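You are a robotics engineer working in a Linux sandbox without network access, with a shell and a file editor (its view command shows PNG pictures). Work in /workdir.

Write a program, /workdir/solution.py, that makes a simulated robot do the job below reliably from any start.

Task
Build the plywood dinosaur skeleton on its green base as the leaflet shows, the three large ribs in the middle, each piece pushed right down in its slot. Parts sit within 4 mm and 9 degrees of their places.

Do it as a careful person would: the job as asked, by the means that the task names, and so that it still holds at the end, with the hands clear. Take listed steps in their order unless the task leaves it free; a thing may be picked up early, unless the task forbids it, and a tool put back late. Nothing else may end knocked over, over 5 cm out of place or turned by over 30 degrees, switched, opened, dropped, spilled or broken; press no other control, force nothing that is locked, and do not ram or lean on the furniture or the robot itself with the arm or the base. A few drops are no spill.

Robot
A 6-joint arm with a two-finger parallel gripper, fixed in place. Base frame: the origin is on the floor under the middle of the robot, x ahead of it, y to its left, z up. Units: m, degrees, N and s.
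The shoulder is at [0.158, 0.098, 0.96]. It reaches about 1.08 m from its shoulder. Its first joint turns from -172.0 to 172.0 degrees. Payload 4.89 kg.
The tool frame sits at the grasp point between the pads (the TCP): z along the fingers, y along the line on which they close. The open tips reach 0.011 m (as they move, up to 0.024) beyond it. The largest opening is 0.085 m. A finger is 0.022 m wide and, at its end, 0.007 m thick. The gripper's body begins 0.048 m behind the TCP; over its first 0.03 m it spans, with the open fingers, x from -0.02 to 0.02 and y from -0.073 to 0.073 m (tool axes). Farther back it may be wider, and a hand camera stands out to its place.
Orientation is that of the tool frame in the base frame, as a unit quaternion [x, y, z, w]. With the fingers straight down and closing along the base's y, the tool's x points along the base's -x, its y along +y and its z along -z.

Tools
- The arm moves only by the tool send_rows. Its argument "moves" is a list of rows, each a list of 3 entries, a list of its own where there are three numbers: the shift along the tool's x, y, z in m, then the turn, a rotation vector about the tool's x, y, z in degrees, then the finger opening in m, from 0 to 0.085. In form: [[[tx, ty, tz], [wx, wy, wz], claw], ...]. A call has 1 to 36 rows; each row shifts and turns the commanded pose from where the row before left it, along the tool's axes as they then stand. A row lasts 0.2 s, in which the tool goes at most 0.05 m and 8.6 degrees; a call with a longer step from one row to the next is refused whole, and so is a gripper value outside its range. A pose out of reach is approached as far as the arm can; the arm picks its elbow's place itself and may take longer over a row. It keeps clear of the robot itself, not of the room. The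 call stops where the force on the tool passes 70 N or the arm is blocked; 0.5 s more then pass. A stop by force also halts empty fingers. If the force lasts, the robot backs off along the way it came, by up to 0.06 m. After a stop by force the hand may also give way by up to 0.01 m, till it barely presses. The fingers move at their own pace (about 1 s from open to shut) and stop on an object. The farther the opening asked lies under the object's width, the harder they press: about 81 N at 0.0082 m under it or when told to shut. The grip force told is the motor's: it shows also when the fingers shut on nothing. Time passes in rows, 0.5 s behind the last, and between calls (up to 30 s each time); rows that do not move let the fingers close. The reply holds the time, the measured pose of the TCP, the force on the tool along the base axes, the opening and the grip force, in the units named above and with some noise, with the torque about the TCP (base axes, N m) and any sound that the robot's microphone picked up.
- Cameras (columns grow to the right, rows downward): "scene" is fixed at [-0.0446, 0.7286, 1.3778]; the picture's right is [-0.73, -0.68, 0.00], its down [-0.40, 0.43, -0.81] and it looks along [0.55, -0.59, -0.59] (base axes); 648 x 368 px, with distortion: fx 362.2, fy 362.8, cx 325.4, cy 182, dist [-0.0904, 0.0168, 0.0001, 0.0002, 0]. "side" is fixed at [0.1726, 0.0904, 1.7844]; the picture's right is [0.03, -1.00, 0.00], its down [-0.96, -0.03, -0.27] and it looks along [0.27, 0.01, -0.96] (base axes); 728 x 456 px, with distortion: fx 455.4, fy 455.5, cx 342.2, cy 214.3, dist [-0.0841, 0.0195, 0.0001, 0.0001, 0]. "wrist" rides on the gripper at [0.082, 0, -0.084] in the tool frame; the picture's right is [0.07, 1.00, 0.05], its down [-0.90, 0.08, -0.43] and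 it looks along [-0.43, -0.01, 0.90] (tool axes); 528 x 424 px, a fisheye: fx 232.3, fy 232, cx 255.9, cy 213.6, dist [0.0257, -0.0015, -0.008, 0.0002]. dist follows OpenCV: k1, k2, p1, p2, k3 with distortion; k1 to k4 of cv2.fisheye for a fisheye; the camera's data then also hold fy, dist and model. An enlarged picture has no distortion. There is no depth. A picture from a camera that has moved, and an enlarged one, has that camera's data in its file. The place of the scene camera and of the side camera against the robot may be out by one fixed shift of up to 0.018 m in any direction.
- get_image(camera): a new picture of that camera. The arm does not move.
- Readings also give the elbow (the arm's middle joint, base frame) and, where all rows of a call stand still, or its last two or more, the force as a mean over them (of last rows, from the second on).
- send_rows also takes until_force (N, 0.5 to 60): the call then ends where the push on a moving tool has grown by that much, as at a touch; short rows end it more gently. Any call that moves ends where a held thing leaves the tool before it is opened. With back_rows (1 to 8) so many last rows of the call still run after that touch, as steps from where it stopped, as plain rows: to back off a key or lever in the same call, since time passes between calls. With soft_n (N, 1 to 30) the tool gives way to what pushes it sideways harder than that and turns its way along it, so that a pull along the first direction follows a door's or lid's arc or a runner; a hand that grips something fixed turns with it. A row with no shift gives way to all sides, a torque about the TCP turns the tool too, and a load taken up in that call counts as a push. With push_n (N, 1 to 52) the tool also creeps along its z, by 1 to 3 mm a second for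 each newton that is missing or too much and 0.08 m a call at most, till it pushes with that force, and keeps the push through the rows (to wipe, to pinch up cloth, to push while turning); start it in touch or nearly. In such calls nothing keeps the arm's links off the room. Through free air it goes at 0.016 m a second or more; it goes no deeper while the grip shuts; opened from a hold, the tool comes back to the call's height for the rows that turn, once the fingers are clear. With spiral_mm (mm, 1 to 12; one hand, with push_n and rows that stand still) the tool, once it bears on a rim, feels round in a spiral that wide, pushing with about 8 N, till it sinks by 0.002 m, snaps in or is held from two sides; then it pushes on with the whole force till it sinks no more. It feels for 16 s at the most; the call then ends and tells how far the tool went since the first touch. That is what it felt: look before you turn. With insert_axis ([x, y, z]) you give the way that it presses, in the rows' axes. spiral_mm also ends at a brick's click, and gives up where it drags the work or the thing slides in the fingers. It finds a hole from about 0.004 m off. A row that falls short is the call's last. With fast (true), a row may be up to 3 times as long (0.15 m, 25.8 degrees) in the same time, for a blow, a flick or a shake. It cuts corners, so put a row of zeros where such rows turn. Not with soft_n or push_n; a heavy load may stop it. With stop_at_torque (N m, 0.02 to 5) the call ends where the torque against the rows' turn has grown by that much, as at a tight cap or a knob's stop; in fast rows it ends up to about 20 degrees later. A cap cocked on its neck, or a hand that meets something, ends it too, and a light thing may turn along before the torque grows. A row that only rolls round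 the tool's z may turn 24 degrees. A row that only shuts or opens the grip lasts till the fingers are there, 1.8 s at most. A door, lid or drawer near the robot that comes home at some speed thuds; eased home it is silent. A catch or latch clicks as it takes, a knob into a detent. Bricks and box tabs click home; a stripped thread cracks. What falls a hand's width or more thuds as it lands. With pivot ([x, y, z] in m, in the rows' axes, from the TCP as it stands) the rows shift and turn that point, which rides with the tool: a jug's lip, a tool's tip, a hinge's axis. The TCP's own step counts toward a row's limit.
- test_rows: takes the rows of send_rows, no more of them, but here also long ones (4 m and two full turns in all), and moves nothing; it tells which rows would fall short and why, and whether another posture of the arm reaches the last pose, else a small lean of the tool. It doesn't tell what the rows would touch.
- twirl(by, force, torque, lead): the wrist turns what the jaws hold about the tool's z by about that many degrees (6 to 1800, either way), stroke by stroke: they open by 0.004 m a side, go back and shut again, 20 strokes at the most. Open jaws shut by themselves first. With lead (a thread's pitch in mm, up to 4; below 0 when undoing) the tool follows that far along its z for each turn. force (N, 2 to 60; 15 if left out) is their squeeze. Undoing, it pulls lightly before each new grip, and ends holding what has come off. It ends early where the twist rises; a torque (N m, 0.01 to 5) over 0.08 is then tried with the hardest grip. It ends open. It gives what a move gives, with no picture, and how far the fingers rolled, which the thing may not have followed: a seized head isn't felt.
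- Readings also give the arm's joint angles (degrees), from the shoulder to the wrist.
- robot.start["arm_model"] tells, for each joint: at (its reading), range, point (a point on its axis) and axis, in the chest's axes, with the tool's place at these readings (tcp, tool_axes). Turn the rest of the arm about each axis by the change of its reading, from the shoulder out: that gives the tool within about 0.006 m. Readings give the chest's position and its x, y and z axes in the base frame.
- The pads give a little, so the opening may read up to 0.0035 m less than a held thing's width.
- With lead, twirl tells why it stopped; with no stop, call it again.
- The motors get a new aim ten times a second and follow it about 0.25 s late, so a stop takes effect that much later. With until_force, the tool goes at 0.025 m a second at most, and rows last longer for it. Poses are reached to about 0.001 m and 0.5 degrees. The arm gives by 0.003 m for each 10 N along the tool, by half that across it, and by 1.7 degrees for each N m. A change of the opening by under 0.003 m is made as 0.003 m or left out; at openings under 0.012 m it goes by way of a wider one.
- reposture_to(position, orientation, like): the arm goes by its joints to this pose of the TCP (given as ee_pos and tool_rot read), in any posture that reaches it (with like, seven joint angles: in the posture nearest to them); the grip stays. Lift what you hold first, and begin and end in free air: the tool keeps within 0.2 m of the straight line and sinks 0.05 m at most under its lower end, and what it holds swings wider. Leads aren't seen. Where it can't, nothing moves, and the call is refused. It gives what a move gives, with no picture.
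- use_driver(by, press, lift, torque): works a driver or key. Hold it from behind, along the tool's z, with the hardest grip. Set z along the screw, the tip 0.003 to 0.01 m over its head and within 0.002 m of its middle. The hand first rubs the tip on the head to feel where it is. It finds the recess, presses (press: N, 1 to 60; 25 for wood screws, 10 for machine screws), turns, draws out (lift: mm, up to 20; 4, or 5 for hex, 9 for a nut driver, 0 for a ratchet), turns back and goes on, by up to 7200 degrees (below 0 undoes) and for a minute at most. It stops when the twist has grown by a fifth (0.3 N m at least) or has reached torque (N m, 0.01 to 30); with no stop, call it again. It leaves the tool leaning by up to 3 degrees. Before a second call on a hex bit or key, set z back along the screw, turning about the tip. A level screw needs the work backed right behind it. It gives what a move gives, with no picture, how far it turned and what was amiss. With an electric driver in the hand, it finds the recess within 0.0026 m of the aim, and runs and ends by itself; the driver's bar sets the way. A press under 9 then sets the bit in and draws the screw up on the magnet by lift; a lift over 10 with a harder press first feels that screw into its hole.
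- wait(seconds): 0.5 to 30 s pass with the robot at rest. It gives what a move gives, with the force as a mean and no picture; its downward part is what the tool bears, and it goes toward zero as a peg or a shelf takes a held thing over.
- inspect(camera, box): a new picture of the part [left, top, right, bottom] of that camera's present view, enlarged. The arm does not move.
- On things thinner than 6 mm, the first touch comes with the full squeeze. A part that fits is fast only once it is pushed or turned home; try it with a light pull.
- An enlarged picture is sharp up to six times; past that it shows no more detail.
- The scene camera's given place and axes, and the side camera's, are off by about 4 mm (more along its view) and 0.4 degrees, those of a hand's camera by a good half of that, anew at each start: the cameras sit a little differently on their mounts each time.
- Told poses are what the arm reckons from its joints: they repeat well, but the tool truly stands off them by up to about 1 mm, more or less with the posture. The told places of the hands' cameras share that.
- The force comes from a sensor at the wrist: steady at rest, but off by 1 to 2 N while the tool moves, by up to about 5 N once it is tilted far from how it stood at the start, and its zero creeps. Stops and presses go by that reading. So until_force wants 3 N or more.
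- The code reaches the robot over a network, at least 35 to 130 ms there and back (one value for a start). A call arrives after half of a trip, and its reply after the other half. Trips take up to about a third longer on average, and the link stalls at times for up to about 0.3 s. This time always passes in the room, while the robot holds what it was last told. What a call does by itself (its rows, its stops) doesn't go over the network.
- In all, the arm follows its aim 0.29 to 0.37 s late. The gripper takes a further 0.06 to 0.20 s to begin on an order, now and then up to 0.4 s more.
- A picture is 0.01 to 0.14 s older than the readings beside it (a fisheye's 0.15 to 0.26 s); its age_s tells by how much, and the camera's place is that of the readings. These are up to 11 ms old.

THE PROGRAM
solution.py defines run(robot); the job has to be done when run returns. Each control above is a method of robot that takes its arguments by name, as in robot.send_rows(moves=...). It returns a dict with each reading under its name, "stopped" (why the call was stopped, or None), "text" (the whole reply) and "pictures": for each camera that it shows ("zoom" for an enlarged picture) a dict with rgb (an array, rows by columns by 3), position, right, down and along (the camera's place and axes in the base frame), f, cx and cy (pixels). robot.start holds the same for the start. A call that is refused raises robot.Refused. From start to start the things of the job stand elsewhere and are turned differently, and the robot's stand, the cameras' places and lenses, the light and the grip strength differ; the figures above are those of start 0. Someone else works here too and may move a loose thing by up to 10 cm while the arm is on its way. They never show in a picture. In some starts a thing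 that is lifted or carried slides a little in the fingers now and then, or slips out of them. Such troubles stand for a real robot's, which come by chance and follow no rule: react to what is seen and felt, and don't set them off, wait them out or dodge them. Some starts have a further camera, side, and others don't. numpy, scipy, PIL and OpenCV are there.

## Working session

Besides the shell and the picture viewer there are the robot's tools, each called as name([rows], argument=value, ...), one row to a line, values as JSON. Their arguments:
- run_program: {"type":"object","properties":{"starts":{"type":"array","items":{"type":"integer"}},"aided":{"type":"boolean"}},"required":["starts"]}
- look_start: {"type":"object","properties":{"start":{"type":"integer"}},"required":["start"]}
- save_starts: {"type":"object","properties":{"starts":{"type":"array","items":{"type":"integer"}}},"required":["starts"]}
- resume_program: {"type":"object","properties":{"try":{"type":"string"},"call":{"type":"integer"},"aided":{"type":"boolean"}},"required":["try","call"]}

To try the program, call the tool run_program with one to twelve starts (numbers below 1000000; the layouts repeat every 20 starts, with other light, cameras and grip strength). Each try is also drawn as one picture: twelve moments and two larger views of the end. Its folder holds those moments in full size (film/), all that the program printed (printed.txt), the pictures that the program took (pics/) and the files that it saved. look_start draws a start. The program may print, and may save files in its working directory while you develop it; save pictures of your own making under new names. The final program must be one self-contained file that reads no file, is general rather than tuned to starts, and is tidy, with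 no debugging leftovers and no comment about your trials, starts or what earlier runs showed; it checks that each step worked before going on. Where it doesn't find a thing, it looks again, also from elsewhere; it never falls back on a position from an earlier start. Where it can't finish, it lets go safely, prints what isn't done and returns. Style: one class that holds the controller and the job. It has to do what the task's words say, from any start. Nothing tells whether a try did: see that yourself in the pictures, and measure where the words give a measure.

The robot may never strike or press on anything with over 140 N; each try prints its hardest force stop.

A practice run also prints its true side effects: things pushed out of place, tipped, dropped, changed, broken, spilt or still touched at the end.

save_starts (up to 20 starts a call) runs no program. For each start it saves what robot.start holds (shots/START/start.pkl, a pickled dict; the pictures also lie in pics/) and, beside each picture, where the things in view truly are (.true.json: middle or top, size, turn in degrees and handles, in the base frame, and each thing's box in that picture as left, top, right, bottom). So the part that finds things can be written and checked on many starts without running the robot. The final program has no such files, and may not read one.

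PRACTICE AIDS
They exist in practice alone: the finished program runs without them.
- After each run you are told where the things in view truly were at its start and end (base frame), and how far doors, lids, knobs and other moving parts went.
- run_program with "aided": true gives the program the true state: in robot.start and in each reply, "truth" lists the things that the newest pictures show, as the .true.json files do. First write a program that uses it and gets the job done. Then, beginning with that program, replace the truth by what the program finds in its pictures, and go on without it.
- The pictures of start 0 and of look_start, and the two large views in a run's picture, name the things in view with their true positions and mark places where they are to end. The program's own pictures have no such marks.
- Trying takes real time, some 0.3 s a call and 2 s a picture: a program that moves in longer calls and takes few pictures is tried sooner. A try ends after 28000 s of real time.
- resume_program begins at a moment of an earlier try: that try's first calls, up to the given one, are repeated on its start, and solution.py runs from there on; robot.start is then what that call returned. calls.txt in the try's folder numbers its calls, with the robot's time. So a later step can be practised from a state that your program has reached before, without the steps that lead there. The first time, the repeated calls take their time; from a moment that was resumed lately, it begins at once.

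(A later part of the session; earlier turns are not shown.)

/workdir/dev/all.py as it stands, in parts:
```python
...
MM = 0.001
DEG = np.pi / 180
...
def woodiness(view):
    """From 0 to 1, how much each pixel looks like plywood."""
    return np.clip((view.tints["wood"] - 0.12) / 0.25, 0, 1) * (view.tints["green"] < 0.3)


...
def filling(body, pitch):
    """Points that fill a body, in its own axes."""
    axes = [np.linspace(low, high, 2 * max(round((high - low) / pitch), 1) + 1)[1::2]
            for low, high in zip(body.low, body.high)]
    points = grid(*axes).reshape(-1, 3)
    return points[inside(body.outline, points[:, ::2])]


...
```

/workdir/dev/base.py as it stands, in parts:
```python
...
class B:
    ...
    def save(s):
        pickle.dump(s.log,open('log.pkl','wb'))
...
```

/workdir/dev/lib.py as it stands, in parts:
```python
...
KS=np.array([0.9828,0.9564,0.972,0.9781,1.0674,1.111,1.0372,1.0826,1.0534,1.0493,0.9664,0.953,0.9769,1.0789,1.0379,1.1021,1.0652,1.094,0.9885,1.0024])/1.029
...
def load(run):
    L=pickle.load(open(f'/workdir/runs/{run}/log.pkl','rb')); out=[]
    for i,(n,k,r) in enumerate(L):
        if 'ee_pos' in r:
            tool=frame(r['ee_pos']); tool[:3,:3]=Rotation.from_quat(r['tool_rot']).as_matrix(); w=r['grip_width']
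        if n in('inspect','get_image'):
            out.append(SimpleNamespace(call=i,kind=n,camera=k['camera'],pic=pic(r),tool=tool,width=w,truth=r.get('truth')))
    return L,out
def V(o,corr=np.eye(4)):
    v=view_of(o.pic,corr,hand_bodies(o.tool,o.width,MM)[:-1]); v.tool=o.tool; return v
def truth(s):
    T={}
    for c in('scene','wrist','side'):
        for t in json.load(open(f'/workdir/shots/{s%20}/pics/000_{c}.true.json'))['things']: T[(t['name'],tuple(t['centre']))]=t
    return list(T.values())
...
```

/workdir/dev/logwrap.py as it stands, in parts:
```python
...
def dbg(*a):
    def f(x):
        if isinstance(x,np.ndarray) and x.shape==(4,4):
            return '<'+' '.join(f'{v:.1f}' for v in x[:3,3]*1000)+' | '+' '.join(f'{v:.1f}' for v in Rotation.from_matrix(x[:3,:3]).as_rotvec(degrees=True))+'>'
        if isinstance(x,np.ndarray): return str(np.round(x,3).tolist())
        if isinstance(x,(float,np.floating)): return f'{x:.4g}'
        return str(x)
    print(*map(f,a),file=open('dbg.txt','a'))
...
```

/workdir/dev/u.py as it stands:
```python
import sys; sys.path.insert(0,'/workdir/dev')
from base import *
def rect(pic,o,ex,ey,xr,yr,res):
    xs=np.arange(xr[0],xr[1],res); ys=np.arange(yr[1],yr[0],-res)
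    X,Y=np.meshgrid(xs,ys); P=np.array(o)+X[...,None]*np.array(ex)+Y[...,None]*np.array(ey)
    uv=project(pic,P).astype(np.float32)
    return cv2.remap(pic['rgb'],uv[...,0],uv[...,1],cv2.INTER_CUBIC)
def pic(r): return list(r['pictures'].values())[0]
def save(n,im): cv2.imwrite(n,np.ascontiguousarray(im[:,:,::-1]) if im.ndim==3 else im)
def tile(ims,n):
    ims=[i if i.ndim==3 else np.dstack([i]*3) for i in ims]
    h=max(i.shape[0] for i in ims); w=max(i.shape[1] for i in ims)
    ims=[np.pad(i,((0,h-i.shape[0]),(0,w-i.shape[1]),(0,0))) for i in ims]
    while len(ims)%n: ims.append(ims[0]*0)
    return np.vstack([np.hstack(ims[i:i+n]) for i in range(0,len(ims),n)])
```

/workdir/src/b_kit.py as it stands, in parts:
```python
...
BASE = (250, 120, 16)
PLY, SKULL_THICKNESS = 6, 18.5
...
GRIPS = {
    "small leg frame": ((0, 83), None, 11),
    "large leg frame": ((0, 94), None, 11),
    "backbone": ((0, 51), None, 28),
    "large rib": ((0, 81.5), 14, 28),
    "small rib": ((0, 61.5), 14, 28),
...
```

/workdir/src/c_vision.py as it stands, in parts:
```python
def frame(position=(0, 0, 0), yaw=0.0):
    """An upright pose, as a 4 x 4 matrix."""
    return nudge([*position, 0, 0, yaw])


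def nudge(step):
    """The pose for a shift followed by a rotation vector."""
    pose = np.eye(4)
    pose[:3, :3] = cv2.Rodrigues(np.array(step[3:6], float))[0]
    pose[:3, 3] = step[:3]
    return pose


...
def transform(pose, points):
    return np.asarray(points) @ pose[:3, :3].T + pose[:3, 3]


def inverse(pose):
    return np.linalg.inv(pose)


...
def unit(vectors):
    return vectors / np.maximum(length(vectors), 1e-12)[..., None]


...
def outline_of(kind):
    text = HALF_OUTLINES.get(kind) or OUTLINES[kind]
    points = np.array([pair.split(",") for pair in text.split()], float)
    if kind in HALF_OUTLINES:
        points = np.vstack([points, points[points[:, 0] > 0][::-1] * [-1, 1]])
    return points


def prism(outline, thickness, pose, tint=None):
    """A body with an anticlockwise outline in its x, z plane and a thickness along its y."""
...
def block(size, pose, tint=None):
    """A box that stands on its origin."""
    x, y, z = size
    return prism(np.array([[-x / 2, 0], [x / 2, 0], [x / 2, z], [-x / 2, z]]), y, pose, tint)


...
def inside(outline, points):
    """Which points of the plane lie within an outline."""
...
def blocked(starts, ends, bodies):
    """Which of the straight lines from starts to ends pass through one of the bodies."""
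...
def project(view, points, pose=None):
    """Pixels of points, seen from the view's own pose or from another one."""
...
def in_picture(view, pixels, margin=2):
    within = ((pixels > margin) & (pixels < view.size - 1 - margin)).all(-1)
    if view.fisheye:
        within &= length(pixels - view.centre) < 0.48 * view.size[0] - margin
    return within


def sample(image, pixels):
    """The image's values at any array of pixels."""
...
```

run_program(starts=[3,5,6,7,8,9,10,11,12,13], aided=true)

```text
start 3: the program ran to its end; ended at 410 s after 249 calls; force stops 0; side effects: none; picture: runs/013_start3/film.png
truly, at the start (base frame, m): small leg frame middle [0.251, 0.544, 0.791], turned 121.0 degrees; large leg frame middle [0.3, 0.573, 0.796], turned 121.0 degrees; large rib middle [0.693, 0.092, 0.785], turned 137.0 degrees; large rib middle [0.76, 0.03, 0.785], turned 137.0 degrees; large rib middle [0.765, 0.103, 0.785], turned 137.0 degrees; small rib middle [0.654, 0.05, 0.776], turned 137.0 degrees; small rib middle [0.721, -0.012, 0.776], turned 137.0 degrees; tail bone middle [0.603, 0.02, 0.76], turned 137.0 degrees; tail bone middle [0.649, -0.022, 0.76], turned 137.0 degrees; tail bone middle [0.695, -0.065, 0.76], turned 137.0 degrees; neck frill middle [0.202, 0.514, 0.777], turned 121.0 degrees; horn piece middle [0.183, 0.435, 0.766], turned 121.0 degrees; dinosaur skull middle [0.226, 0.333, 0.756], turned -133.0 degrees; dinosaur backbone middle [0.377, 0.114, 0.782], turned -47.0 degrees; backbone holder middle [0.376, 0.115, 0.773], turned -47.0 degrees; rib holder middle [0.707, 0.04, 0.741], turned -43.0 degrees
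truly, at the end (base frame, m): small leg frame middle [0.359, 0.307, 0.79], turned 67.0 degrees; large leg frame middle [0.474, 0.257, 0.795], turned 67.0 degrees; large rib middle [0.397, 0.291, 0.827], turned 67.0 degrees; large rib middle [0.416, 0.282, 0.83], turned 67.0 degrees; large rib middle [0.436, 0.274, 0.831], turned 67.0 degrees; small rib middle [0.378, 0.299, 0.832], turned 67.0 degrees; small rib middle [0.455, 0.266, 0.839], turned 67.0 degrees; tail bone middle [0.498, 0.247, 0.837], turned 67.0 degrees; tail bone middle [0.519, 0.238, 0.826], turned 67.0 degrees; tail bone middle [0.54, 0.229, 0.815], turned 67.0 degrees; neck frill middle [0.336, 0.317, 0.845], turned 67.0 degrees; horn piece middle [0.293, 0.335, 0.864], turned 67.0 degrees; dinosaur skull middle [0.286, 0.338, 0.835], turned -23.0 degrees; dinosaur backbone middle [0.417, 0.282, 0.82], turned -23.0 degrees; skeleton base middle [0.416, 0.283, 0.741], turned -23.0 degrees; leg holder middle [0.226, 0.529, 0.741], turned -59.0 degrees

start 5: the program ran to its end; ended at 109 s after 62 calls; force stops 0; side effects: none; picture: runs/013_start5/film.png
truly, at the start (base frame, m): small leg frame middle [0.241, 0.77, 0.801], turned 135.0 degrees; large leg frame middle [0.288, 0.816, 0.807], turned 135.0 degrees; large rib middle [0.718, 0.294, 0.795], turned 135.0 degrees; large rib middle [0.792, 0.221, 0.795], turned 135.0 degrees; large rib middle [0.801, 0.304, 0.795], turned 135.0 degrees; small rib middle [0.673, 0.248, 0.784], turned 135.0 degrees; small rib middle [0.747, 0.175, 0.784], turned 135.0 degrees; tail bone middle [0.614, 0.215, 0.766], turned 135.0 degrees; tail bone middle [0.664, 0.165, 0.766], turned 135.0 degrees; tail bone middle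 [0.715, 0.115, 0.766], turned 135.0 degrees; neck frill middle [0.195, 0.725, 0.786], turned 135.0 degrees; horn piece middle [0.196, 0.632, 0.773], turned 135.0 degrees; dinosaur skull middle [0.356, 0.861, 0.761], turned -4.0 degrees; dinosaur backbone middle [0.387, 0.339, 0.791], turned -47.0 degrees; leg holder middle [0.218, 0.748, 0.745], turned -45.0 degrees; skeleton base middle [0.487, 0.47, 0.745], turned -56.0 degrees
truly, at the end (base frame, m): small leg frame middle [0.448, 0.529, 0.8], turned 34.0 degrees; large leg frame middle [0.528, 0.411, 0.806], turned 34.0 degrees; large rib middle [0.718, 0.294, 0.795], turned 135.0 degrees; large rib middle [0.792, 0.221, 0.795], turned 135.0 degrees; large rib middle [0.801, 0.304, 0.795], turned 135.0 degrees; small rib middle [0.673, 0.248, 0.784], turned 135.0 degrees; small rib middle [0.747, 0.175, 0.784], turned 135.0 degrees; tail bone middle [0.614, 0.215, 0.766], turned 135.0 degrees; tail bone middle [0.664, 0.165, 0.766], turned 135.0 degrees; tail bone middle [0.715, 0.115, 0.766], turned 135.0 degrees; neck frill middle [0.195, 0.725, 0.786], turned 135.0 degrees; horn piece middle [0.196, 0.632, 0.773], turned 135.0 degrees; dinosaur skull middle [0.356, 0.861, 0.761], turned -4.0 degrees; dinosaur backbone middle [0.387, 0.339, 0.791], turned -47.0 degrees; skeleton base middle [0.488, 0.47, 0.745], turned -56.0 degrees; rib holder middle [0.733, 0.234, 0.745], turned -45.0 degrees
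Traceback (most recent call last):
  File "solution.py", line 997, in run
    try: _run(w)
         ~~~~^^^
  File "solution.py", line 983, in run
    SkeletonBuilder(robot).build()
    ~~~~~~~~~~~~~~~~~~~~~~~~~~~~^^
  File "solution.py", line 970, in build
    self.step(*step)
    ~~~~~~~~~^^^^^^^
  File "solution.py", line 908, in step
    name, piece = next((name, body) for name, group in self.groups.items() for body in group if body.kind == kind)
                  ~~~~^^^^^^^^^^^^^^^^^^^^^^^^^^^^^^^^^^^^^^^^^^^^^^^^^^^^^^^^^^^^^^^^^^^^^^^^^^^^^^^^^^^^^^^^^^^^
StopIteration

start 6: the program ran to its end; ended at 103 s after 62 calls; force stops 0; side effects: none; picture: runs/013_start6/film.png
truly, at the start (base frame, m): small leg frame middle [0.615, 0.358, 0.81], turned 94.0 degrees; large leg frame middle [0.675, 0.362, 0.815], turned 94.0 degrees; large rib middle [0.751, -0.286, 0.804], turned 114.0 degrees; large rib middle [0.79, -0.374, 0.804], turned 114.0 degrees; large rib middle [0.826, -0.305, 0.804], turned 114.0 degrees; small rib middle [0.696, -0.31, 0.794], turned 114.0 degrees; small rib middle [0.735, -0.399, 0.794], turned 114.0 degrees; tail bone middle [0.633, -0.319, 0.777], turned 114.0 degrees; tail bone middle [0.66, -0.379, 0.777], turned 114.0 degrees; tail bone middle [0.687, -0.44, 0.777], turned 114.0 degrees; neck frill middle [0.554, 0.354, 0.795], turned 94.0 degrees; horn piece middle [0.498, 0.288, 0.783], turned 94.0 degrees; dinosaur skull middle [0.458, 0.494, 0.772], turned -8.0 degrees; dinosaur backbone middle [0.546, -0.026, 0.8], turned -76.0 degrees; backbone holder middle [0.546, -0.025, 0.79], turned -76.0 degrees; skeleton base middle [0.697, 0.032, 0.757], turned -89.0 degrees
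truly, at the end (base frame, m): small leg frame middle [0.696, 0.099, 0.809], turned 1.0 degrees; large leg frame middle [0.7, -0.034, 0.814], turned 1.0 degrees; large rib middle [0.751, -0.286, 0.804], turned 114.0 degrees; large rib middle [0.79, -0.374, 0.804], turned 114.0 degrees; large rib middle [0.826, -0.305, 0.804], turned 114.0 degrees; small rib middle [0.696, -0.31, 0.794], turned 114.0 degrees; small rib middle [0.735, -0.399, 0.794], turned 114.0 degrees; tail bone middle [0.633, -0.319, 0.777], turned 114.0 degrees; tail bone middle [0.66, -0.379, 0.777], turned 114.0 degrees; tail bone middle [0.687, -0.44, 0.777], turned 114.0 degrees; neck frill middle [0.554, 0.354, 0.795], turned 94.0 degrees; horn piece middle [0.498, 0.288, 0.783], turned 94.0 degrees; dinosaur skull middle [0.458, 0.494, 0.772], turned -8.0 degrees; dinosaur backbone middle [0.546, -0.026, 0.8], turned -76.0 degrees; skeleton base middle [0.698, 0.033, 0.757], turned -89.0 degrees; leaflet middle [0.91, 0.096, 0.888], turned -80.0 degrees
Traceback (most recent call last):
  File "solution.py", line 997, in run
    try: _run(w)
         ~~~~^^^
  File "solution.py", line 983, in run
    SkeletonBuilder(robot).build()
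    ~~~~~~~~~~~~~~~~~~~~~~~~~~~~^^
  File "solution.py", line 970, in build
    self.step(*step)
    ~~~~~~~~~^^^^^^^
  File "solution.py", line 908, in step
    name, piece = next((name, body) for name, group in self.groups.items() for body in group if body.kind == kind)
                  ~~~~^^^^^^^^^^^^^^^^^^^^^^^^^^^^^^^^^^^^^^^^^^^^^^^^^^^^^^^^^^^^^^^^^^^^^^^^^^^^^^^^^^^^^^^^^^^^
StopIteration

start 7: the program ran to its end; ended at 144 s after 90 calls; force stops 0; side effects: dn rib0 is still touched; picture: runs/013_start7/film.png
truly, at the start (base frame, m): small leg frame middle [0.147, 0.708, 0.797], turned 132.0 degrees; large leg frame middle [0.194, 0.75, 0.802], turned 132.0 degrees; large rib middle [0.637, 0.305, 0.79], turned 137.0 degrees; large rib middle [0.711, 0.236, 0.79], turned 137.0 degrees; large rib middle [0.717, 0.316, 0.79], turned 137.0 degrees; small rib middle [0.594, 0.258, 0.78], turned 137.0 degrees; small rib middle [0.668, 0.189, 0.78], turned 137.0 degrees; tail bone middle [0.537, 0.225, 0.762], turned 137.0 degrees; tail bone middle [0.588, 0.178, 0.762], turned 137.0 degrees; tail bone middle [0.639, 0.13, 0.762], turned 137.0 degrees; neck frill middle [0.1, 0.666, 0.781], turned 132.0 degrees; horn piece middle [0.096, 0.575, 0.769], turned 132.0 degrees; dinosaur skull middle [0.303, 0.859, 0.758], turned 165.0 degrees; dinosaur backbone middle [0.312, 0.39, 0.787], turned -35.0 degrees; rib holder middle [0.653, 0.247, 0.741], turned -43.0 degrees; backbone holder middle [0.311, 0.391, 0.777], turned -35.0 degrees
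truly, at the end (base frame, m): small leg frame middle [0.367, 0.542, 0.796], turned 51.0 degrees; large leg frame middle [0.523, 0.418, 0.753], turned 52.0 degrees; large rib middle [0.401, 0.515, 0.876], turned 52.0 degrees; large rib middle [0.711, 0.236, 0.79], turned 137.0 degrees; large rib middle [0.717, 0.316, 0.79], turned 137.0 degrees; small rib middle [0.594, 0.258, 0.78], turned 137.0 degrees; small rib middle [0.668, 0.189, 0.78], turned 137.0 degrees; tail bone middle [0.537, 0.225, 0.762], turned 137.0 degrees; tail bone middle [0.588, 0.178, 0.762], turned 137.0 degrees; tail bone middle [0.639, 0.13, 0.762], turned 137.0 degrees; neck frill middle [0.1, 0.666, 0.781], turned 132.0 degrees; horn piece middle [0.096, 0.575, 0.769], turned 132.0 degrees; dinosaur skull middle [0.303, 0.859, 0.758], turned 165.0 degrees; dinosaur backbone middle [0.423, 0.497, 0.82], turned -38.0 degrees; skeleton base middle [0.419, 0.501, 0.741], turned -39.0 degrees; leaflet middle [0.541, 0.681, 0.864], turned -46.0 degrees
Traceback (most recent call last):
  File "solution.py", line 997, in run
    try: _run(w)
         ~~~~^^^
  File "solution.py", line 983, in run
    SkeletonBuilder(robot).build()
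    ~~~~~~~~~~~~~~~~~~~~~~~~~~~~^^
  File "solution.py", line 970, in build
    self.step(*step)
    ~~~~~~~~~^^^^^^^
  File "solution.py", line 946, in step
    raise RuntimeError
RuntimeError

start 8: the program ran to its end; ended at 415 s after 249 calls; force stops 0; side effects: none; picture: runs/013_start8/film.png
truly, at the start (base frame, m): small leg frame middle [0.381, 0.687, 0.795], turned 114.0 degrees; large leg frame middle [0.437, 0.713, 0.8], turned 114.0 degrees; large rib middle [0.745, 0.096, 0.788], turned 130.0 degrees; large rib middle [0.809, 0.021, 0.788], turned 130.0 degrees; large rib middle [0.824, 0.098, 0.788], turned 130.0 degrees; small rib middle [0.698, 0.056, 0.778], turned 130.0 degrees; small rib middle [0.762, -0.019, 0.778], turned 130.0 degrees; tail bone middle [0.639, 0.031, 0.761], turned 130.0 degrees; tail bone middle [0.683, -0.021, 0.761], turned 130.0 degrees; tail bone middle [0.727, -0.073, 0.761], turned 130.0 degrees; neck frill middle [0.325, 0.662, 0.78], turned 114.0 degrees; horn piece middle [0.295, 0.579, 0.768], turned 114.0 degrees; dinosaur skull middle [0.515, 0.566, 0.757], turned -85.0 degrees; dinosaur backbone middle [0.398, 0.323, 0.785], turned -47.0 degrees
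truly, at the end (base frame, m): small leg frame middle [0.508, 0.389, 0.793], turned 49.0 degrees; large leg frame middle [0.61, 0.3, 0.799], turned 49.0 degrees; large rib middle [0.542, 0.359, 0.833], turned 49.0 degrees; large rib middle [0.559, 0.345, 0.836], turned 49.0 degrees; large rib middle [0.576, 0.33, 0.837], turned 49.0 degrees; small rib middle [0.525, 0.374, 0.838], turned 48.0 degrees; small rib middle [0.593, 0.315, 0.847], turned 48.0 degrees; tail bone middle [0.631, 0.281, 0.844], turned 48.0 degrees; tail bone middle [0.65, 0.264, 0.833], turned 49.0 degrees; tail bone middle [0.668, 0.248, 0.821], turned 48.0 degrees; neck frill middle [0.488, 0.407, 0.853], turned 49.0 degrees; horn piece middle [0.451, 0.44, 0.873], turned 49.0 degrees; dinosaur skull middle [0.444, 0.446, 0.842], turned -41.0 degrees; dinosaur backbone middle [0.56, 0.344, 0.826], turned -41.0 degrees; backbone holder middle [0.398, 0.324, 0.775], turned -47.0 degrees; skeleton base middle [0.559, 0.344, 0.741], turned -41.0 degrees

start 9: the program ran to its end; ended at 195 s after 120 calls; force stops 0; side effects: dn rib2 is still touched; picture: runs/013_start9/film.png
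truly, at the start (base frame, m): small leg frame middle [0.294, 0.597, 0.806], turned 118.0 degrees; large leg frame middle [0.348, 0.626, 0.811], turned 118.0 degrees; large rib middle [0.651, 0.073, 0.8], turned 154.0 degrees; large rib middle [0.74, 0.03, 0.8], turned 154.0 degrees; large rib middle [0.722, 0.107, 0.8], turned 154.0 degrees; small rib middle [0.625, 0.018, 0.789], turned 154.0 degrees; small rib middle [0.713, -0.025, 0.789], turned 154.0 degrees; tail bone middle [0.582, -0.029, 0.773], turned 154.0 degrees; tail bone middle [0.642, -0.059, 0.773], turned 154.0 degrees; tail bone middle [0.703, -0.088, 0.773], turned 154.0 degrees; neck frill middle [0.24, 0.568, 0.791], turned 118.0 degrees; horn piece middle [0.216, 0.483, 0.779], turned 118.0 degrees; dinosaur skull middle [0.096, 0.677, 0.768], turned -120.0 degrees; dinosaur backbone middle [0.33, 0.256, 0.796], turned -48.0 degrees; skeleton base middle [0.484, 0.33, 0.752], turned -49.0 degrees; backbone holder middle [0.329, 0.257, 0.786], turned -48.0 degrees
truly, at the end (base frame, m): small leg frame middle [0.44, 0.381, 0.805], turned 41.0 degrees; large leg frame middle [0.528, 0.281, 0.81], turned 41.0 degrees; large rib middle [0.471, 0.346, 0.859], turned 41.0 degrees; large rib middle [0.486, 0.329, 0.862], turned 41.0 degrees; large rib middle [0.499, 0.314, 0.887], turned 41.0 degrees; small rib middle [0.625, 0.018, 0.789], turned 154.0 degrees; small rib middle [0.713, -0.025, 0.789], turned 154.0 degrees; tail bone middle [0.582, -0.029, 0.773], turned 154.0 degrees; tail bone middle [0.642, -0.059, 0.773], turned 154.0 degrees; tail bone middle [0.703, -0.088, 0.773], turned 154.0 degrees; neck frill middle [0.24, 0.568, 0.791], turned 118.0 degrees; horn piece middle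 [0.216, 0.483, 0.779], turned 118.0 degrees; dinosaur skull middle [0.096, 0.677, 0.768], turned -120.0 degrees; dinosaur backbone middle [0.486, 0.328, 0.851], turned -49.0 degrees; skeleton base middle [0.484, 0.33, 0.752], turned -49.0 degrees; leaflet middle [0.668, 0.474, 0.867], turned -52.0 degrees
Traceback (most recent call last):
  File "solution.py", line 997, in run
    try: _run(w)
         ~~~~^^^
  File "solution.py", line 983, in run
    SkeletonBuilder(robot).build()
    ~~~~~~~~~~~~~~~~~~~~~~~~~~~~^^
  File "solution.py", line 970, in build
    self.step(*step)
    ~~~~~~~~~^^^^^^^
  File "solution.py", line 946, in step
    raise RuntimeError
RuntimeError

start 10: the program ran to its end; ended at 365 s after 216 calls; force stops 0; side effects: none; picture: runs/013_start10/film.png
truly, at the start (base frame, m): small leg frame middle [0.105, 0.695, 0.803], turned 155.0 degrees; large leg frame middle [0.129, 0.746, 0.808], turned 155.0 degrees; large rib middle [0.584, 0.36, 0.798], turned 140.0 degrees; large rib middle [0.653, 0.302, 0.798], turned 140.0 degrees; large rib middle [0.655, 0.374, 0.798], turned 140.0 degrees; small rib middle [0.548, 0.317, 0.788], turned 140.0 degrees; small rib middle [0.617, 0.259, 0.788], turned 140.0 degrees; tail bone middle [0.499, 0.285, 0.773], turned 140.0 degrees; tail bone middle [0.546, 0.245, 0.773], turned 140.0 degrees; tail bone middle [0.593, 0.205, 0.773], turned 140.0 degrees; neck frill middle [0.081, 0.644, 0.79], turned 155.0 degrees; horn piece middle [0.109, 0.568, 0.779], turned 155.0 degrees; dinosaur skull middle [0.264, 0.821, 0.769], turned -150.0 degrees; dinosaur backbone middle [0.283, 0.388, 0.794], turned -34.0 degrees; backbone holder middle [0.282, 0.388, 0.785],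 turned -34.0 degrees; skeleton base middle [0.369, 0.516, 0.754], turned -60.0 degrees
truly, at the end (base frame, m): small leg frame middle [0.338, 0.57, 0.802], turned 31.0 degrees; large leg frame middle [0.401, 0.463, 0.807], turned 31.0 degrees; large rib middle [0.359, 0.534, 0.839], turned -149.0 degrees; large rib middle [0.369, 0.516, 0.842], turned -149.0 degrees; large rib middle [0.38, 0.499, 0.843], turned -149.0 degrees; small rib middle [0.348, 0.552, 0.844], turned -149.0 degrees; small rib middle [0.391, 0.481, 0.851], turned -149.0 degrees; tail bone middle [0.414, 0.441, 0.849], turned -149.0 degrees; tail bone middle [0.426, 0.421, 0.838], turned -149.0 degrees; tail bone middle [0.437, 0.402, 0.827], turned -149.0 degrees; neck frill middle [0.326, 0.591, 0.857], turned 31.0 degrees; horn piece middle [0.109, 0.568, 0.779], turned 155.0 degrees; dinosaur skull middle [0.264, 0.821, 0.769], turned -150.0 degrees; dinosaur backbone middle [0.37, 0.516, 0.832], turned -59.0 degrees; skeleton base middle [0.369, 0.516, 0.754], turned -59.0 degrees; backbone holder middle [0.282, 0.388, 0.785], turned -34.0 degrees
Traceback (most recent call last):
  File "solution.py", line 997, in run
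    try: _run(w)
         ~~~~^^^
  File "solution.py", line 983, in run
    SkeletonBuilder(robot).build()
    ~~~~~~~~~~~~~~~~~~~~~~~~~~~~^^
  File "solution.py", line 970, in build
    self.step(*step)
    ~~~~~~~~~^^^^^^^
  File "solution.py", line 908, in step
    name, piece = next((name, body) for name, group in self.groups.items() for body in group if body.kind == kind)
                  ~~~~^^^^^^^^^^^^^^^^^^^^^^^^^^^^^^^^^^^^^^^^^^^^^^^^^^^^^^^^^^^^^^^^^^^^^^^^^^^^^^^^^^^^^^^^^^^^
StopIteration

start 11: the program ran to its end; ended at 373 s after 230 calls; force stops 0; side effects: none; picture: runs/013_start11/film.png
truly, at the start (base frame, m): small leg frame middle [0.482, 0.555, 0.79], turned 117.0 degrees; large leg frame middle [0.532, 0.579, 0.795], turned 117.0 degrees; large rib middle [0.68, -0.091, 0.784], turned 90.0 degrees; large rib middle [0.679, -0.18, 0.784], turned 90.0 degrees; large rib middle [0.735, -0.136, 0.784], turned 90.0 degrees; small rib middle [0.624, -0.091, 0.775], turned 90.0 degrees; small rib middle [0.624, -0.18, 0.775], turned 90.0 degrees; tail bone middle [0.568, -0.074, 0.76], turned 90.0 degrees; tail bone middle [0.568, -0.135, 0.76], turned 90.0 degrees; tail bone middle [0.568, -0.196, 0.76], turned 90.0 degrees; neck frill middle [0.432, 0.53, 0.776], turned 117.0 degrees; horn piece middle [0.408, 0.453, 0.766], turned 117.0 degrees; dinosaur skull middle [0.285, 0.416, 0.756], turned -37.0 degrees; dinosaur backbone middle [0.393, 0.113, 0.781], turned -68.0 degrees; rib holder middle [0.652, -0.136, 0.741], turned -90.0 degrees; leaflet middle [0.735, 0.232, 0.862], turned -66.0 degrees
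truly, at the end (base frame, m): small leg frame middle [0.501, 0.249, 0.789], turned 9.0 degrees; large leg frame middle [0.519, 0.128, 0.794], turned 9.0 degrees; large rib middle [0.507, 0.209, 0.825], turned -171.0 degrees; large rib middle [0.51, 0.188, 0.828], turned 9.0 degrees; large rib middle [0.513, 0.168, 0.829], turned 9.0 degrees; small rib middle [0.504, 0.229, 0.83], turned -171.0 degrees; small rib middle [0.517, 0.148, 0.837], turned 9.0 degrees; tail bone middle [0.523, 0.102, 0.835], turned 9.0 degrees; tail bone middle [0.527, 0.08, 0.825], turned 8.0 degrees; tail bone middle [0.53, 0.058, 0.814], turned 9.0 degrees; neck frill middle [0.498, 0.273, 0.843], turned 8.0 degrees; horn piece middle [0.408, 0.453, 0.766], turned 117.0 degrees; dinosaur skull middle [0.285, 0.416, 0.756], turned -37.0 degrees; dinosaur backbone middle [0.51, 0.188, 0.818], turned -81.0 degrees; backbone holder middle [0.392, 0.114, 0.772], turned -68.0 degrees; skeleton base middle [0.51, 0.188, 0.741], turned -81.0 degrees

start 12: the program ran to its end; ended at 103 s after 60 calls; force stops 0; side effects: none; picture: runs/013_start12/film.png
truly, at the start (base frame, m): small leg frame middle [0.183, 0.526, 0.807], turned 143.0 degrees; large leg frame middle [0.217, 0.572, 0.812], turned 143.0 degrees; large rib middle [0.673, 0.181, 0.801], turned 115.0 degrees; large rib middle [0.711, 0.098, 0.801], turned 115.0 degrees; large rib middle [0.744, 0.163, 0.801], turned 115.0 degrees; small rib middle [0.621, 0.157, 0.792], turned 115.0 degrees; small rib middle [0.66, 0.074, 0.792], turned 115.0 degrees; tail bone middle [0.562, 0.149, 0.776], turned 115.0 degrees; tail bone middle [0.589, 0.092, 0.776], turned 115.0 degrees; tail bone middle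 [0.615, 0.035, 0.776], turned 115.0 degrees; neck frill middle [0.149, 0.481, 0.793], turned 143.0 degrees; horn piece middle [0.162, 0.4, 0.782], turned 143.0 degrees; dinosaur skull middle [0.24, 0.656, 0.772], turned 139.0 degrees; dinosaur backbone middle [0.299, 0.211, 0.798], turned -44.0 degrees; rib holder middle [0.666, 0.128, 0.757], turned -65.0 degrees
truly, at the end (base frame, m): small leg frame middle [0.358, 0.386, 0.806], turned 33.0 degrees; large leg frame middle [0.24, 0.531, 0.822], turned 129.0 degrees; large rib middle [0.673, 0.181, 0.801], turned 115.0 degrees; large rib middle [0.711, 0.098, 0.801], turned 115.0 degrees; large rib middle [0.744, 0.163, 0.801], turned 115.0 degrees; small rib middle [0.621, 0.157, 0.792], turned 115.0 degrees; small rib middle [0.66, 0.074, 0.792], turned 115.0 degrees; tail bone middle [0.562, 0.149, 0.776], turned 115.0 degrees; tail bone middle [0.589, 0.092, 0.776], turned 115.0 degrees; tail bone middle [0.615, 0.035, 0.776], turned 115.0 degrees; neck frill middle [0.148, 0.48, 0.793], turned 143.0 degrees; horn piece middle [0.162, 0.4, 0.782], turned 143.0 degrees; dinosaur skull middle [0.24, 0.656, 0.772], turned 139.0 degrees; dinosaur backbone middle [0.299, 0.211, 0.798], turned -44.0 degrees; leg holder middle [0.165, 0.503, 0.757], turned -37.0 degrees; skeleton base middle [0.393, 0.334, 0.757], turned -57.0 degrees

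start 13: the program ran to its end; ended at 264 s after 162 calls; force stops 0; side effects: dn rib4 is still touched; picture: runs/013_start13/film.png
truly, at the start (base frame, m): small leg frame middle [0.167, 0.705, 0.797], turned 129.0 degrees; large leg frame middle [0.216, 0.744, 0.803], turned 129.0 degrees; large rib middle [0.621, 0.269, 0.791], turned 149.0 degrees; large rib middle [0.707, 0.217, 0.791], turned 149.0 degrees; large rib middle [0.697, 0.297, 0.791], turned 149.0 degrees; small rib middle [0.589, 0.215, 0.78], turned 149.0 degrees; small rib middle [0.675, 0.163, 0.78], turned 149.0 degrees; tail bone middle [0.54, 0.171, 0.763], turned 149.0 degrees; tail bone middle [0.599, 0.135, 0.763], turned 149.0 degrees; tail bone middle [0.659, 0.099, 0.763], turned 149.0 degrees; neck frill middle [0.118, 0.666, 0.782], turned 129.0 degrees; horn piece middle [0.11, 0.576, 0.77], turned 129.0 degrees; dinosaur skull middle [0.256, 0.548, 0.758], turned 51.0 degrees; dinosaur backbone middle [0.351, 0.339, 0.787], turned -49.0 degrees; leg holder middle [0.143, 0.685, 0.742], turned -51.0 degrees; backbone holder middle [0.35, 0.34, 0.777], turned -49.0 degrees
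truly, at the end (base frame, m): small leg frame middle [0.383, 0.519, 0.796], turned 39.0 degrees; large leg frame middle [0.469, 0.414, 0.802], turned 39.0 degrees; large rib middle [0.361, 0.545, 0.826], turned -141.0 degrees; large rib middle [0.432, 0.459, 0.86], turned 38.0 degrees; large rib middle [0.453, 0.434, 0.842], turned 39.0 degrees; small rib middle [0.397, 0.502, 0.87], turned -141.0 degrees; small rib middle [0.455, 0.43, 0.942], turned 39.0 degrees; tail bone middle [0.54, 0.171, 0.763], turned 149.0 degrees; tail bone middle [0.599, 0.135, 0.763], turned 149.0 degrees; tail bone middle [0.658, 0.099, 0.763], turned 149.0 degrees; neck frill middle [0.118, 0.666, 0.782], turned 129.0 degrees; horn piece middle [0.11, 0.576, 0.77], turned 129.0 degrees; dinosaur skull middle [0.256, 0.548, 0.758], turned 51.0 degrees; dinosaur backbone middle [0.423, 0.47, 0.836], turned 129.0 degrees; skeleton base middle [0.426, 0.466, 0.742], turned -51.0 degrees; backbone holder middle [0.35, 0.34, 0.777], turned -49.0 degrees
Traceback (most recent call last):
  File "solution.py", line 997, in run
    try: _run(w)
         ~~~~^^^
  File "solution.py", line 983, in run
    SkeletonBuilder(robot).build()
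    ~~~~~~~~~~~~~~~~~~~~~~~~~~~~^^
  File "solution.py", line 970, in build
    self.step(*step)
    ~~~~~~~~~^^^^^^^
  File "solution.py", line 946, in step
    raise RuntimeError
RuntimeError
```

```bash
cd /workdir; for s in 3 5 6 7 8 9 10 11 12 13; do echo "== $s"; sed -n '3,7p' runs/013_start$s/dbg.txt | sed 's/ <.*//' | tr '\n' ' '; echo; grep -E "MOVED|SLIP|^\[\{" runs/013_start$s/dbg.txt | sed "s/stopped in row \([0-9]*\).*one/row \1/; s/'size': \[[^]]*\], //g" | cut -c1-200; grep "^  in " runs/013_start$s/dbg.txt | awk '{printf "%s ", $5}'; echo; done
```

```text
== 3
rib holder [0.789, 0.296, 0.095, 0.111] leg holder [0.929, 0.17, 0.134, 0.064] backbone holder [0.218, 0.535, 0.86, 0.475] table [0.942, 0.5, 0.226, 0.333] [] 
-0.1 -1.1 -0.1 0.3 -0.1 0.1 0.3 0.4 0.8 1.6 1.1 -0.9 0.8 1.4 
== 5
rib holder [0.839, 0.07, 0.11, 0.07] leg holder [0.068, 0.901, 0.046, 0.153] backbone holder [0.154, 0.297, 0.121, 0.096] table [0.111, 0.099, 0.253, 0.192] ['backbone holder', 'table'] 
0.0 -0.8 
== 6
rib holder [0.789, 0.34, 0.158, 0.306] leg holder [0.834, 0.18, 0.057, 0.053] backbone holder [0.434, 0.238, 0.088, 0.046] table [0.203, 0.143, 0.141, 0.175] ['backbone holder', 'table'] 
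-10.2 -0.1 
== 7
rib holder [0.925, 0.081, 0.053, 0.144] leg holder [0.961, 0.201, 0.073, 0.256] backbone holder [0.869, 0.679, 0.227, 0.227] table [0.63, 0.789, 0.533, 0.067] [] 
BASE MOVED
-12.3 -11.3 0.2 
== 8
rib holder [0.758, 0.164, 0.131, 0.099] leg holder [0.867, 0.136, 0.167, 0.098] backbone holder [0.947, 0.695, 0.32, 0.243] table [0.926, 0.419, 0.72, 0.714] [] 
-0.8 -0.7 -0.1 -0.9 0.0 -0.2 -0.1 0.4 0.3 1.4 1.3 0.6 0.5 2.1 
== 9
rib holder [0.797, 0.393, 0.156, 0.126] leg holder [0.816, 0.172, 0.196, 0.139] backbone holder [0.514, 0.354, 0.384, 0.273] table [0.563, 0.982, 0.537, 0.544] [] 
BASE MOVED
-0.6 -3.2 -15.3 -29.5 -28.9 
== 10
rib holder [0.882, 0.081, 0.112, 0.335] leg holder [0.918, 0.175, 0.084, 0.072] backbone holder [0.825, 0.566, 0.277, 0.332] table [0.333, 0.368, 0.214, 0.212] ['table'] 
-0.0 -0.6 0.9 -0.2 -0.7 -0.1 -0.1 0.1 0.7 0.5 1.0 -0.9 
== 11
rib holder [0.776, 0.108, 0.087, 0.096] leg holder [0.776, 0.13, 0.127, 0.054] backbone holder [0.926, 0.573, 0.398, 0.2] table [0.943, 0.496, 0.947, 0.846] [] 
SLIPPED 361.6 223 <385.6 86.8 800.4 | -99.3 -149.6 1.3> None []
[{'name': 'dinosaur skull', 'centre': [0.285, 0.416, 0.756], 'yaw': -37.0, 'tilt': 0, 'foot_top_z': [0.734, 0.777]}]
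0.1 -10.5 -0.4 -0.5 -0.5 -0.7 -0.0 -0.2 1.1 1.0 0.5 0.9 
== 12
rib holder [0.151, 0.132, 0.127, 0.076] leg holder [0.908, 0.199, 0.087, 0.133] backbone holder [0.396, 0.5, 0.548, 0.214] table [0.379, 0.486, 0.121, 0.571] ['rib holder'] 
SLIPPED 92.4 53 <274.1 492.1 987.9 | 151.2 -97.6 0.0> row 8 ['heard: thud']
[{'name': 'large leg frame', 'centre': [0.24, 0.531, 0.822], 'yaw': 129.0, 'tilt': 0, 'foot_top_z': [0.765, 0.879]}]
0.0 
== 13
rib holder [0.821, 0.338, 0.153, 0.12] leg holder [0.913, 0.217, 0.127, 0.218] backbone holder [0.359, 0.484, 0.055, 0.177] table [0.452, 0.476, 0.956, 0.462] [] 
SLIPPED 142 87 <611.0 280.0 996.1 | 93.2 -153.8 -0.0> row 4 []
[{'name': 'large rib', 'centre': [0.607, 0.241, 0.786], 'yaw': 149.0, 'tilt': 41, 'foot_top_z': [0.746, 0.827]}, {'name': 'large rib', 'centre': [0.707, 0.217, 0.791], 'yaw': 149.0, 'tilt': 0, 'foot_t
MOVED rib holder
BASE MOVED
-0.2 -1.4 -18.0 -28.6 -27.6 -28.1 
```

```bash
cd /workdir && echo 7; awk '/STEP large leg/,/STEP backbone/' runs/013_start7/dbg.txt; echo 9;  awk '/STEP backbone/,/STEP large rib/' runs/013_start9/dbg.txt | head -18; echo slides; for f in runs/01[23]_*/dbg.txt; do awk -v f=$f '/^STEP/{k=$2 $3} /truth/{gsub(/[][,]/,""); if ($2*$2+$3*$3+$4*$4>6 || ($5-$6)^2>2.5) print substr(f,6,11),k,NR,$2,$3,$4,$5,$6}' $f; done | head -50
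```

```text
7
STEP large leg frame 78.9 46
      truth [0.194, 0.109, -1.266] 0 0.1252
   fit leg holder 4 0.5979 <-0.4 -0.3 -0.1 | -0.1 0.0 0.1>
   fit large leg frame 1 0.7451 <-0.0 0.1 0.0 | 0.0 0.1 0.0>
  shut True 0.0065 0.006317 93.2 [-0.1, -0.2, 0.5] <-0.3 0.2 0.8 | 0.1 0.3 -0.1>
      truth [-0.129, 0.231, -0.184] 0 0.1895
   fit large leg frame 1 0.8723 <0.7 0.0 0.3 | 0.1 -0.1 0.1>
      truth [-0.723, 0.276, -0.46] 0 0.2032
   fit base 2 0.9953 <0.4 0.5 0.0 | -0.0 0.0 0.1>
      truth [-0.582, 0.259, -0.559] 0 0.2032
   fit large leg frame 1 0.8889 <-0.1 5.0 -0.4 | 1.7 -0.2 -2.4>
      truth [-0.13, -2.919, -0.063] 0 1.836
   fit base 2 0.9919 <-0.1 -0.0 0.0 | -0.0 0.0 0.0>
  at <-0.7 -0.6 -0.4 | 0.2 -0.3 -0.2>
  in False <-0.8 -0.4 -11.3 | 0.2 -0.0 -0.2> [-0.4, -0.4, 1.2]
   fit large leg frame 1 0.08197 <-1.8 -0.8 -2.0 | -0.5 1.6 0.0>
STEP backbone 102.8 63
9
STEP backbone 103.2 63
      truth [-6.727, -0.342, 0.198] 0 0.009109
   fit backbone holder 4 0.7688 <-0.2 0.0 -0.0 | 0.0 0.0 0.2>
   fit backbone 1 0.8986 <-0.6 -0.3 0.0 | -0.3 0.4 0.0>
  shut True 0.0059 0.006101 96.7 [-0.5, 0.1, -0.4] <0.1 0.7 -0.5 | 0.1 -0.0 -0.1>
      truth [-5.177, -1.213, 0.718] 1 0.2176
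   fit backbone 1 0.8889 <-1.5 -0.6 -0.5 | -0.1 0.8 0.1>
      truth [-4.274, -0.637, 1.156] 1 0.6381
   fit base 3 0.8978 <-0.2 -0.4 0.0 | -0.0 -0.0 0.1>
      truth [-4.186, -0.974, 0.917] 1 0.1332
   fit backbone 1 0.9388 <-0.7 -0.2 -0.3 | -0.0 0.3 -0.0>
      truth [-3.659, -0.757, 1.221] 1 0.372
   fit base 3 0.9223 <0.0 0.1 0.0 | 0.0 -0.0 0.0>
  at <-0.5 0.1 0.7 | 0.3 0.1 0.0>
  in False <-0.4 0.2 -15.3 | 0.3 0.1 0.0> [-0.2, 0.0, -0.3]
      truth [-3.064, -0.691, 14.629] 0 0.001541
   fit backbone 1 0.08571 <-0.0 -0.0 0.0 | 0.0 -0.0 -0.4>
STEP large rib 126.8 80
slides
013_start13 largeleg 30 0.094 0.039 -7.146 0 0.07742
013_start13 largeleg 32 0.565 -0.058 -3.745 0 0.8507
013_start13 largeleg 34 0.165 -0.485 -3.047 1 0.1262
013_start13 backbone103.6 43 9.039 -0.38 0.16 0 0.01095
013_start13 backbone103.6 47 9.04 -0.896 -0.204 0 0.1518
013_start13 backbone103.6 49 9.066 -1.114 2.273 0 1.795
013_start13 backbone103.6 51 9.657 -0.495 2.591 2 0.04429
013_start13 backbone103.6 53 10.235 -1.018 3.644 2 3.353
013_start13 smallrib 98 -0.669 -3.391 -0.541 4 0.1053
013_start13 smallrib 105 -0.381 -2.669 0.102 4 0.05808
013_start13 smallrib 109 0.601 -0.118 -0.115 2 0.1635
013_start13 smallrib 125 0.524 -0.084 -6.468 0 0.1157
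013_start3/ largeleg 30 0.261 -0.016 -5.031 0 0.1774
013_start7/ smallleg 19 -0.091 -2.857 -0.541 0 1.576
013_start7/ largeleg 36 -0.13 -2.919 -0.063 0 1.836
013_start7/ backbone102.8 56 -4.593 -0.089 -9.172 7 0.003201
013_start8/ largerib 64 -0.546 -0.296 -4.917 0 0.06709
013_start8/ smallrib 119 0.212 -0.762 -2.433 0 0.1502
013_start9/ largeleg 36 -1.09 -0.771 -2.485 0 0.6382
013_start9/ backbone103.2 43 -6.727 -0.342 0.198 0 0.009109
013_start9/ backbone103.2 47 -5.177 -1.213 0.718 1 0.2176
013_start9/ backbone103.2 49 -4.274 -0.637 1.156 1 0.6381
013_start9/ backbone103.2 51 -4.186 -0.974 0.917 1 0.1332
013_start9/ backbone103.2 53 -3.659 -0.757 1.221 1 0.372
013_start9/ backbone103.2 57 -3.064 -0.691 14.629 0 0.001541
013_start9/ largerib 64 -1.41 -0.603 -5.426 0 0.1222
```

```bash
cd /workdir
cd dev && cat > t9.py <<'E'
from lib import *
import re,os
# cache the first pictures of every logged run
D={}
for run in ['012_start0','012_start1','012_start2','011_start4']+[f'013_start{s}' for s in (3,5,6,7,8,9,10,11,12,13)]:
    L,out=load(run); s=int(run.split('start')[1])
    f=f'../runs/{run}/dbg.txt'; f=f if os.path.exists(f) else f'../runs/{run}/printed.txt'
    n=[float(x) for x in re.findall(r'-?\d+\.?\d*',open(f).readline())]
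    base=frame(np.array(n[:3])*MM,n[5]*DEG); corr=nudge([*np.array(n[7:10])*MM,*np.array(n[10:13])*DEG])
    first=[i for i,o in enumerate(out) if all(p.kind=='get_image' and p.camera=='wrist' for p in out[i:i+6])][0]
    D[s]=SimpleNamespace(run=run,base=base,k=n[6],corr=corr,obs=out[first:first+6],start=L[0][2])
pickle.dump(D,open('survey.pkl','wb'))
ims=[]
for s,i in ((5,2),(6,2),(10,5),(12,0),(13,2)): ims.append(D[s].obs[i].pic['rgb'])
for s,i in ((5,2),(6,2),(10,5),(12,0),(13,2)): ims.append((woodiness(V(D[s].obs[i]))*255).astype(np.uint8))
save('a.png',cv2.resize(tile(ims,5),None,fx=0.66,fy=0.66,interpolation=cv2.INTER_AREA))
E
python3 t9.py
```

```text
(no output)
```

View /workdir/dev/a.png

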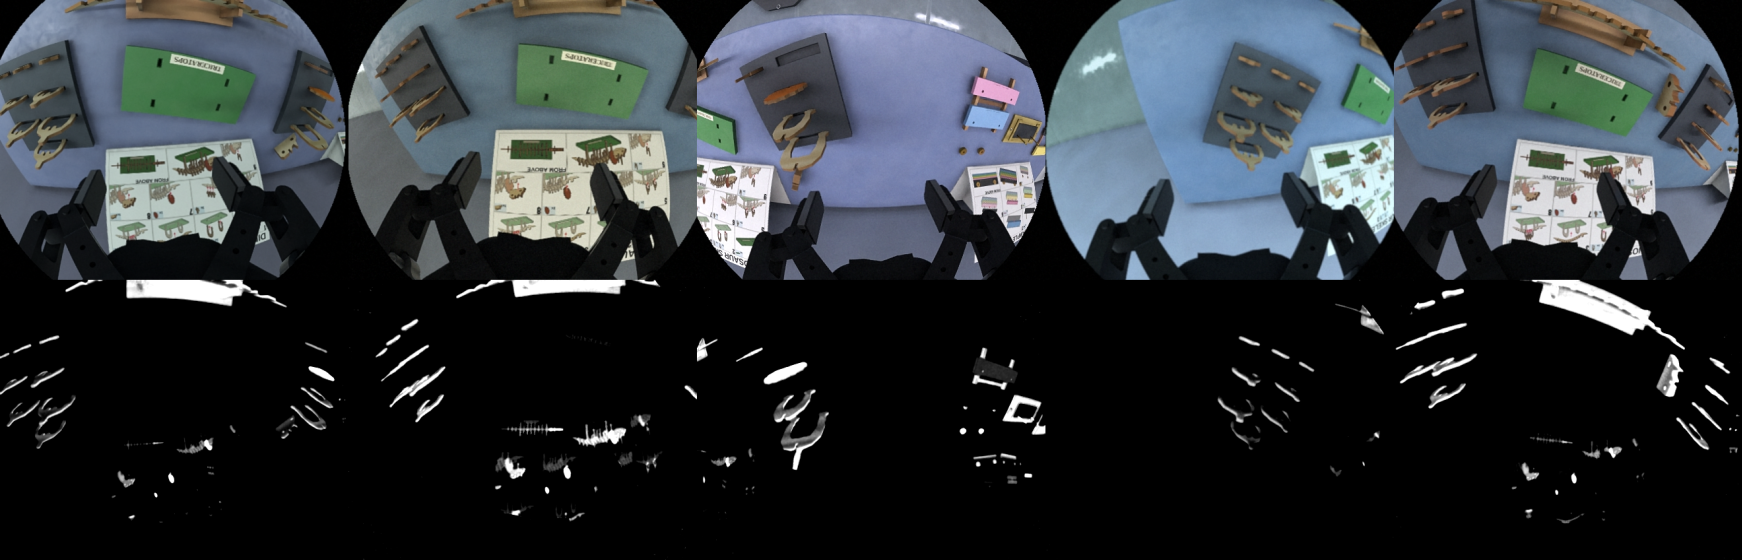

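```bash
cd /workdir/dev && cat >> lib.py <<'E'

def true_bodies(s,things=None):
    k=KS[s%20]*MM; out=[]
    for t in things or truth(s):
        kind=t['name'].replace('dinosaur ','')
        if kind in GRIPS: b=prism(outline_of(kind)*k,(SKULL_THICKNESS if kind=='skull' else PLY)*k,np.eye(4),'wood')
        elif kind in('leg holder','rib holder'): b=block(np.array([200,230,16])*k,np.eye(4),'black')
        elif kind=='skeleton base': b=block(np.array(BASE)*k,np.eye(4),'green')
        else: continue
        b.kind=kind; b.pose=frame(t['centre'],(t['yaw']+180)*DEG)@frame(-b.middle); out.append(b)
    return out
E
cat > t10.py <<'E'
from lib import *
D=pickle.load(open('survey.pkl','rb'))
for s,d in sorted(D.items()):
    B=true_bodies(s); views=[V(o,d.corr) for o in d.obs]; R={k:[] for k in('face','holder','green','paper','table','finger')}
    for v in views:
        eye=v.pose[:3,3]; img=np.dstack([v.tints['wood'],v.tints['green'],v.tints['white']])
        for b in B:
            if b.kind=='neck frill': continue
            P=filling(b,3*MM if b.tint=='wood' else 12*MM)
            if b.tint=='wood':
                e=transform(inverse(b.pose),eye)
                if abs(unit(e)[1])<0.35: continue
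                P=P[np.all([inside(b.outline,P[:,::2]+o) for o in np.array([[1,0],[-1,0],[0,1],[0,-1]])*0.005],0)]; P[:,1]=np.sign(e[1])*(b.thickness/2+1e-4)
            else: P=P*0.9; P[:,2]=b.high[2]+1e-4
            P=transform(b.pose,P); px=project(v,P); ok=in_picture(v,px,10)&~blocked(P,eye,B+v.screens)
            R[{'wood':'face','black':'holder','green':'green'}[b.tint]].append(sample(img,px[ok]))
        w=v.tints['white']; R['paper'].append(img[w>np.percentile(w,98)]); R['table'].append(img[100:250,150:380].reshape(-1,3)); R['finger'].append(img[385:415,220:300].reshape(-1,3))
    print(s,' '.join(f"{k} {np.percentile(np.vstack(x)[:,0],5):.2f}/{np.median(np.vstack(x)[:,0]):.2f}/{np.percentile(np.vstack(x)[:,0],95):.2f} g{np.median(np.vstack(x)[:,1]):.2f}" if k in('face','holder','green') else f"{k} {np.median(np.vstack(x)[:,0]):.2f} g{np.median(np.vstack(x)[:,1]):.2f}" for k,x in R.items()),np.round([np.median(x[:,0]) for x in R['paper']][1:5],2))
E
python3 t10.py
```

```text
Traceback (most recent call last):
  File "/workdir/dev/t10.py", line 18, in <module>
    print(s,' '.join(f"{k} {np.percentile(np.vstack(x)[:,0],5):.2f}/{np.median(np.vstack(x)[:,0]):.2f}/{np.percentile(np.vstack(x)[:,0],95):.2f} g{np.median(np.vstack(x)[:,1]):.2f}" if k in('face','holder','green') else f"{k} {np.median(np.vstack(x)[:,0]):.2f} g{np.median(np.vstack(x)[:,1]):.2f}" for k,x in R.items()),np.round([np.median(x[:,0]) for x in R['paper']][1:5],2))
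            ~~~~~~~~^^^^^^^^^^^^^^^^^^^^^^^^^^^^^^^^^^^^^^^^^^^^^^^^^^^^^^^^^^^^^^^^^^^^^^^^^^^^^^^^^^^^^^^^^^^^^^^^^^^^^^^^^^^^^^^^^^^^^^^^^^^^^^^^^^^^^^^^^^^^^^^^^^^^^^^^^^^^^^^^^^^^^^^^^^^^^^^^^^^^^^^^^^^^^^^^^^^^^^^^^^^^^^^^^^^^^^^^^^^^^^^^^^^^^^^^^^^^^^^^^^^^^^^^^^^^^^^^^^^^^^^^^^^^^^^^^^^^^^^^^^^^^^^^^^^^^^^^^^^
  File "/workdir/dev/t10.py", line 18, in <genexpr>
    print(s,' '.join(f"{k} {np.percentile(np.vstack(x)[:,0],5):.2f}/{np.median(np.vstack(x)[:,0]):.2f}/{np.percentile(np.vstack(x)[:,0],95):.2f} g{np.median(np.vstack(x)[:,1]):.2f}" if k in('face','holder','green') else f"{k} {np.median(np.vstack(x)[:,0]):.2f} g{np.median(np.vstack(x)[:,1]):.2f}" for k,x in R.items()),np.round([np.median(x[:,0]) for x in R['paper']][1:5],2))
                                          ~~~~~~~~~^^^
ValueError: need at least one array to concatenate
```

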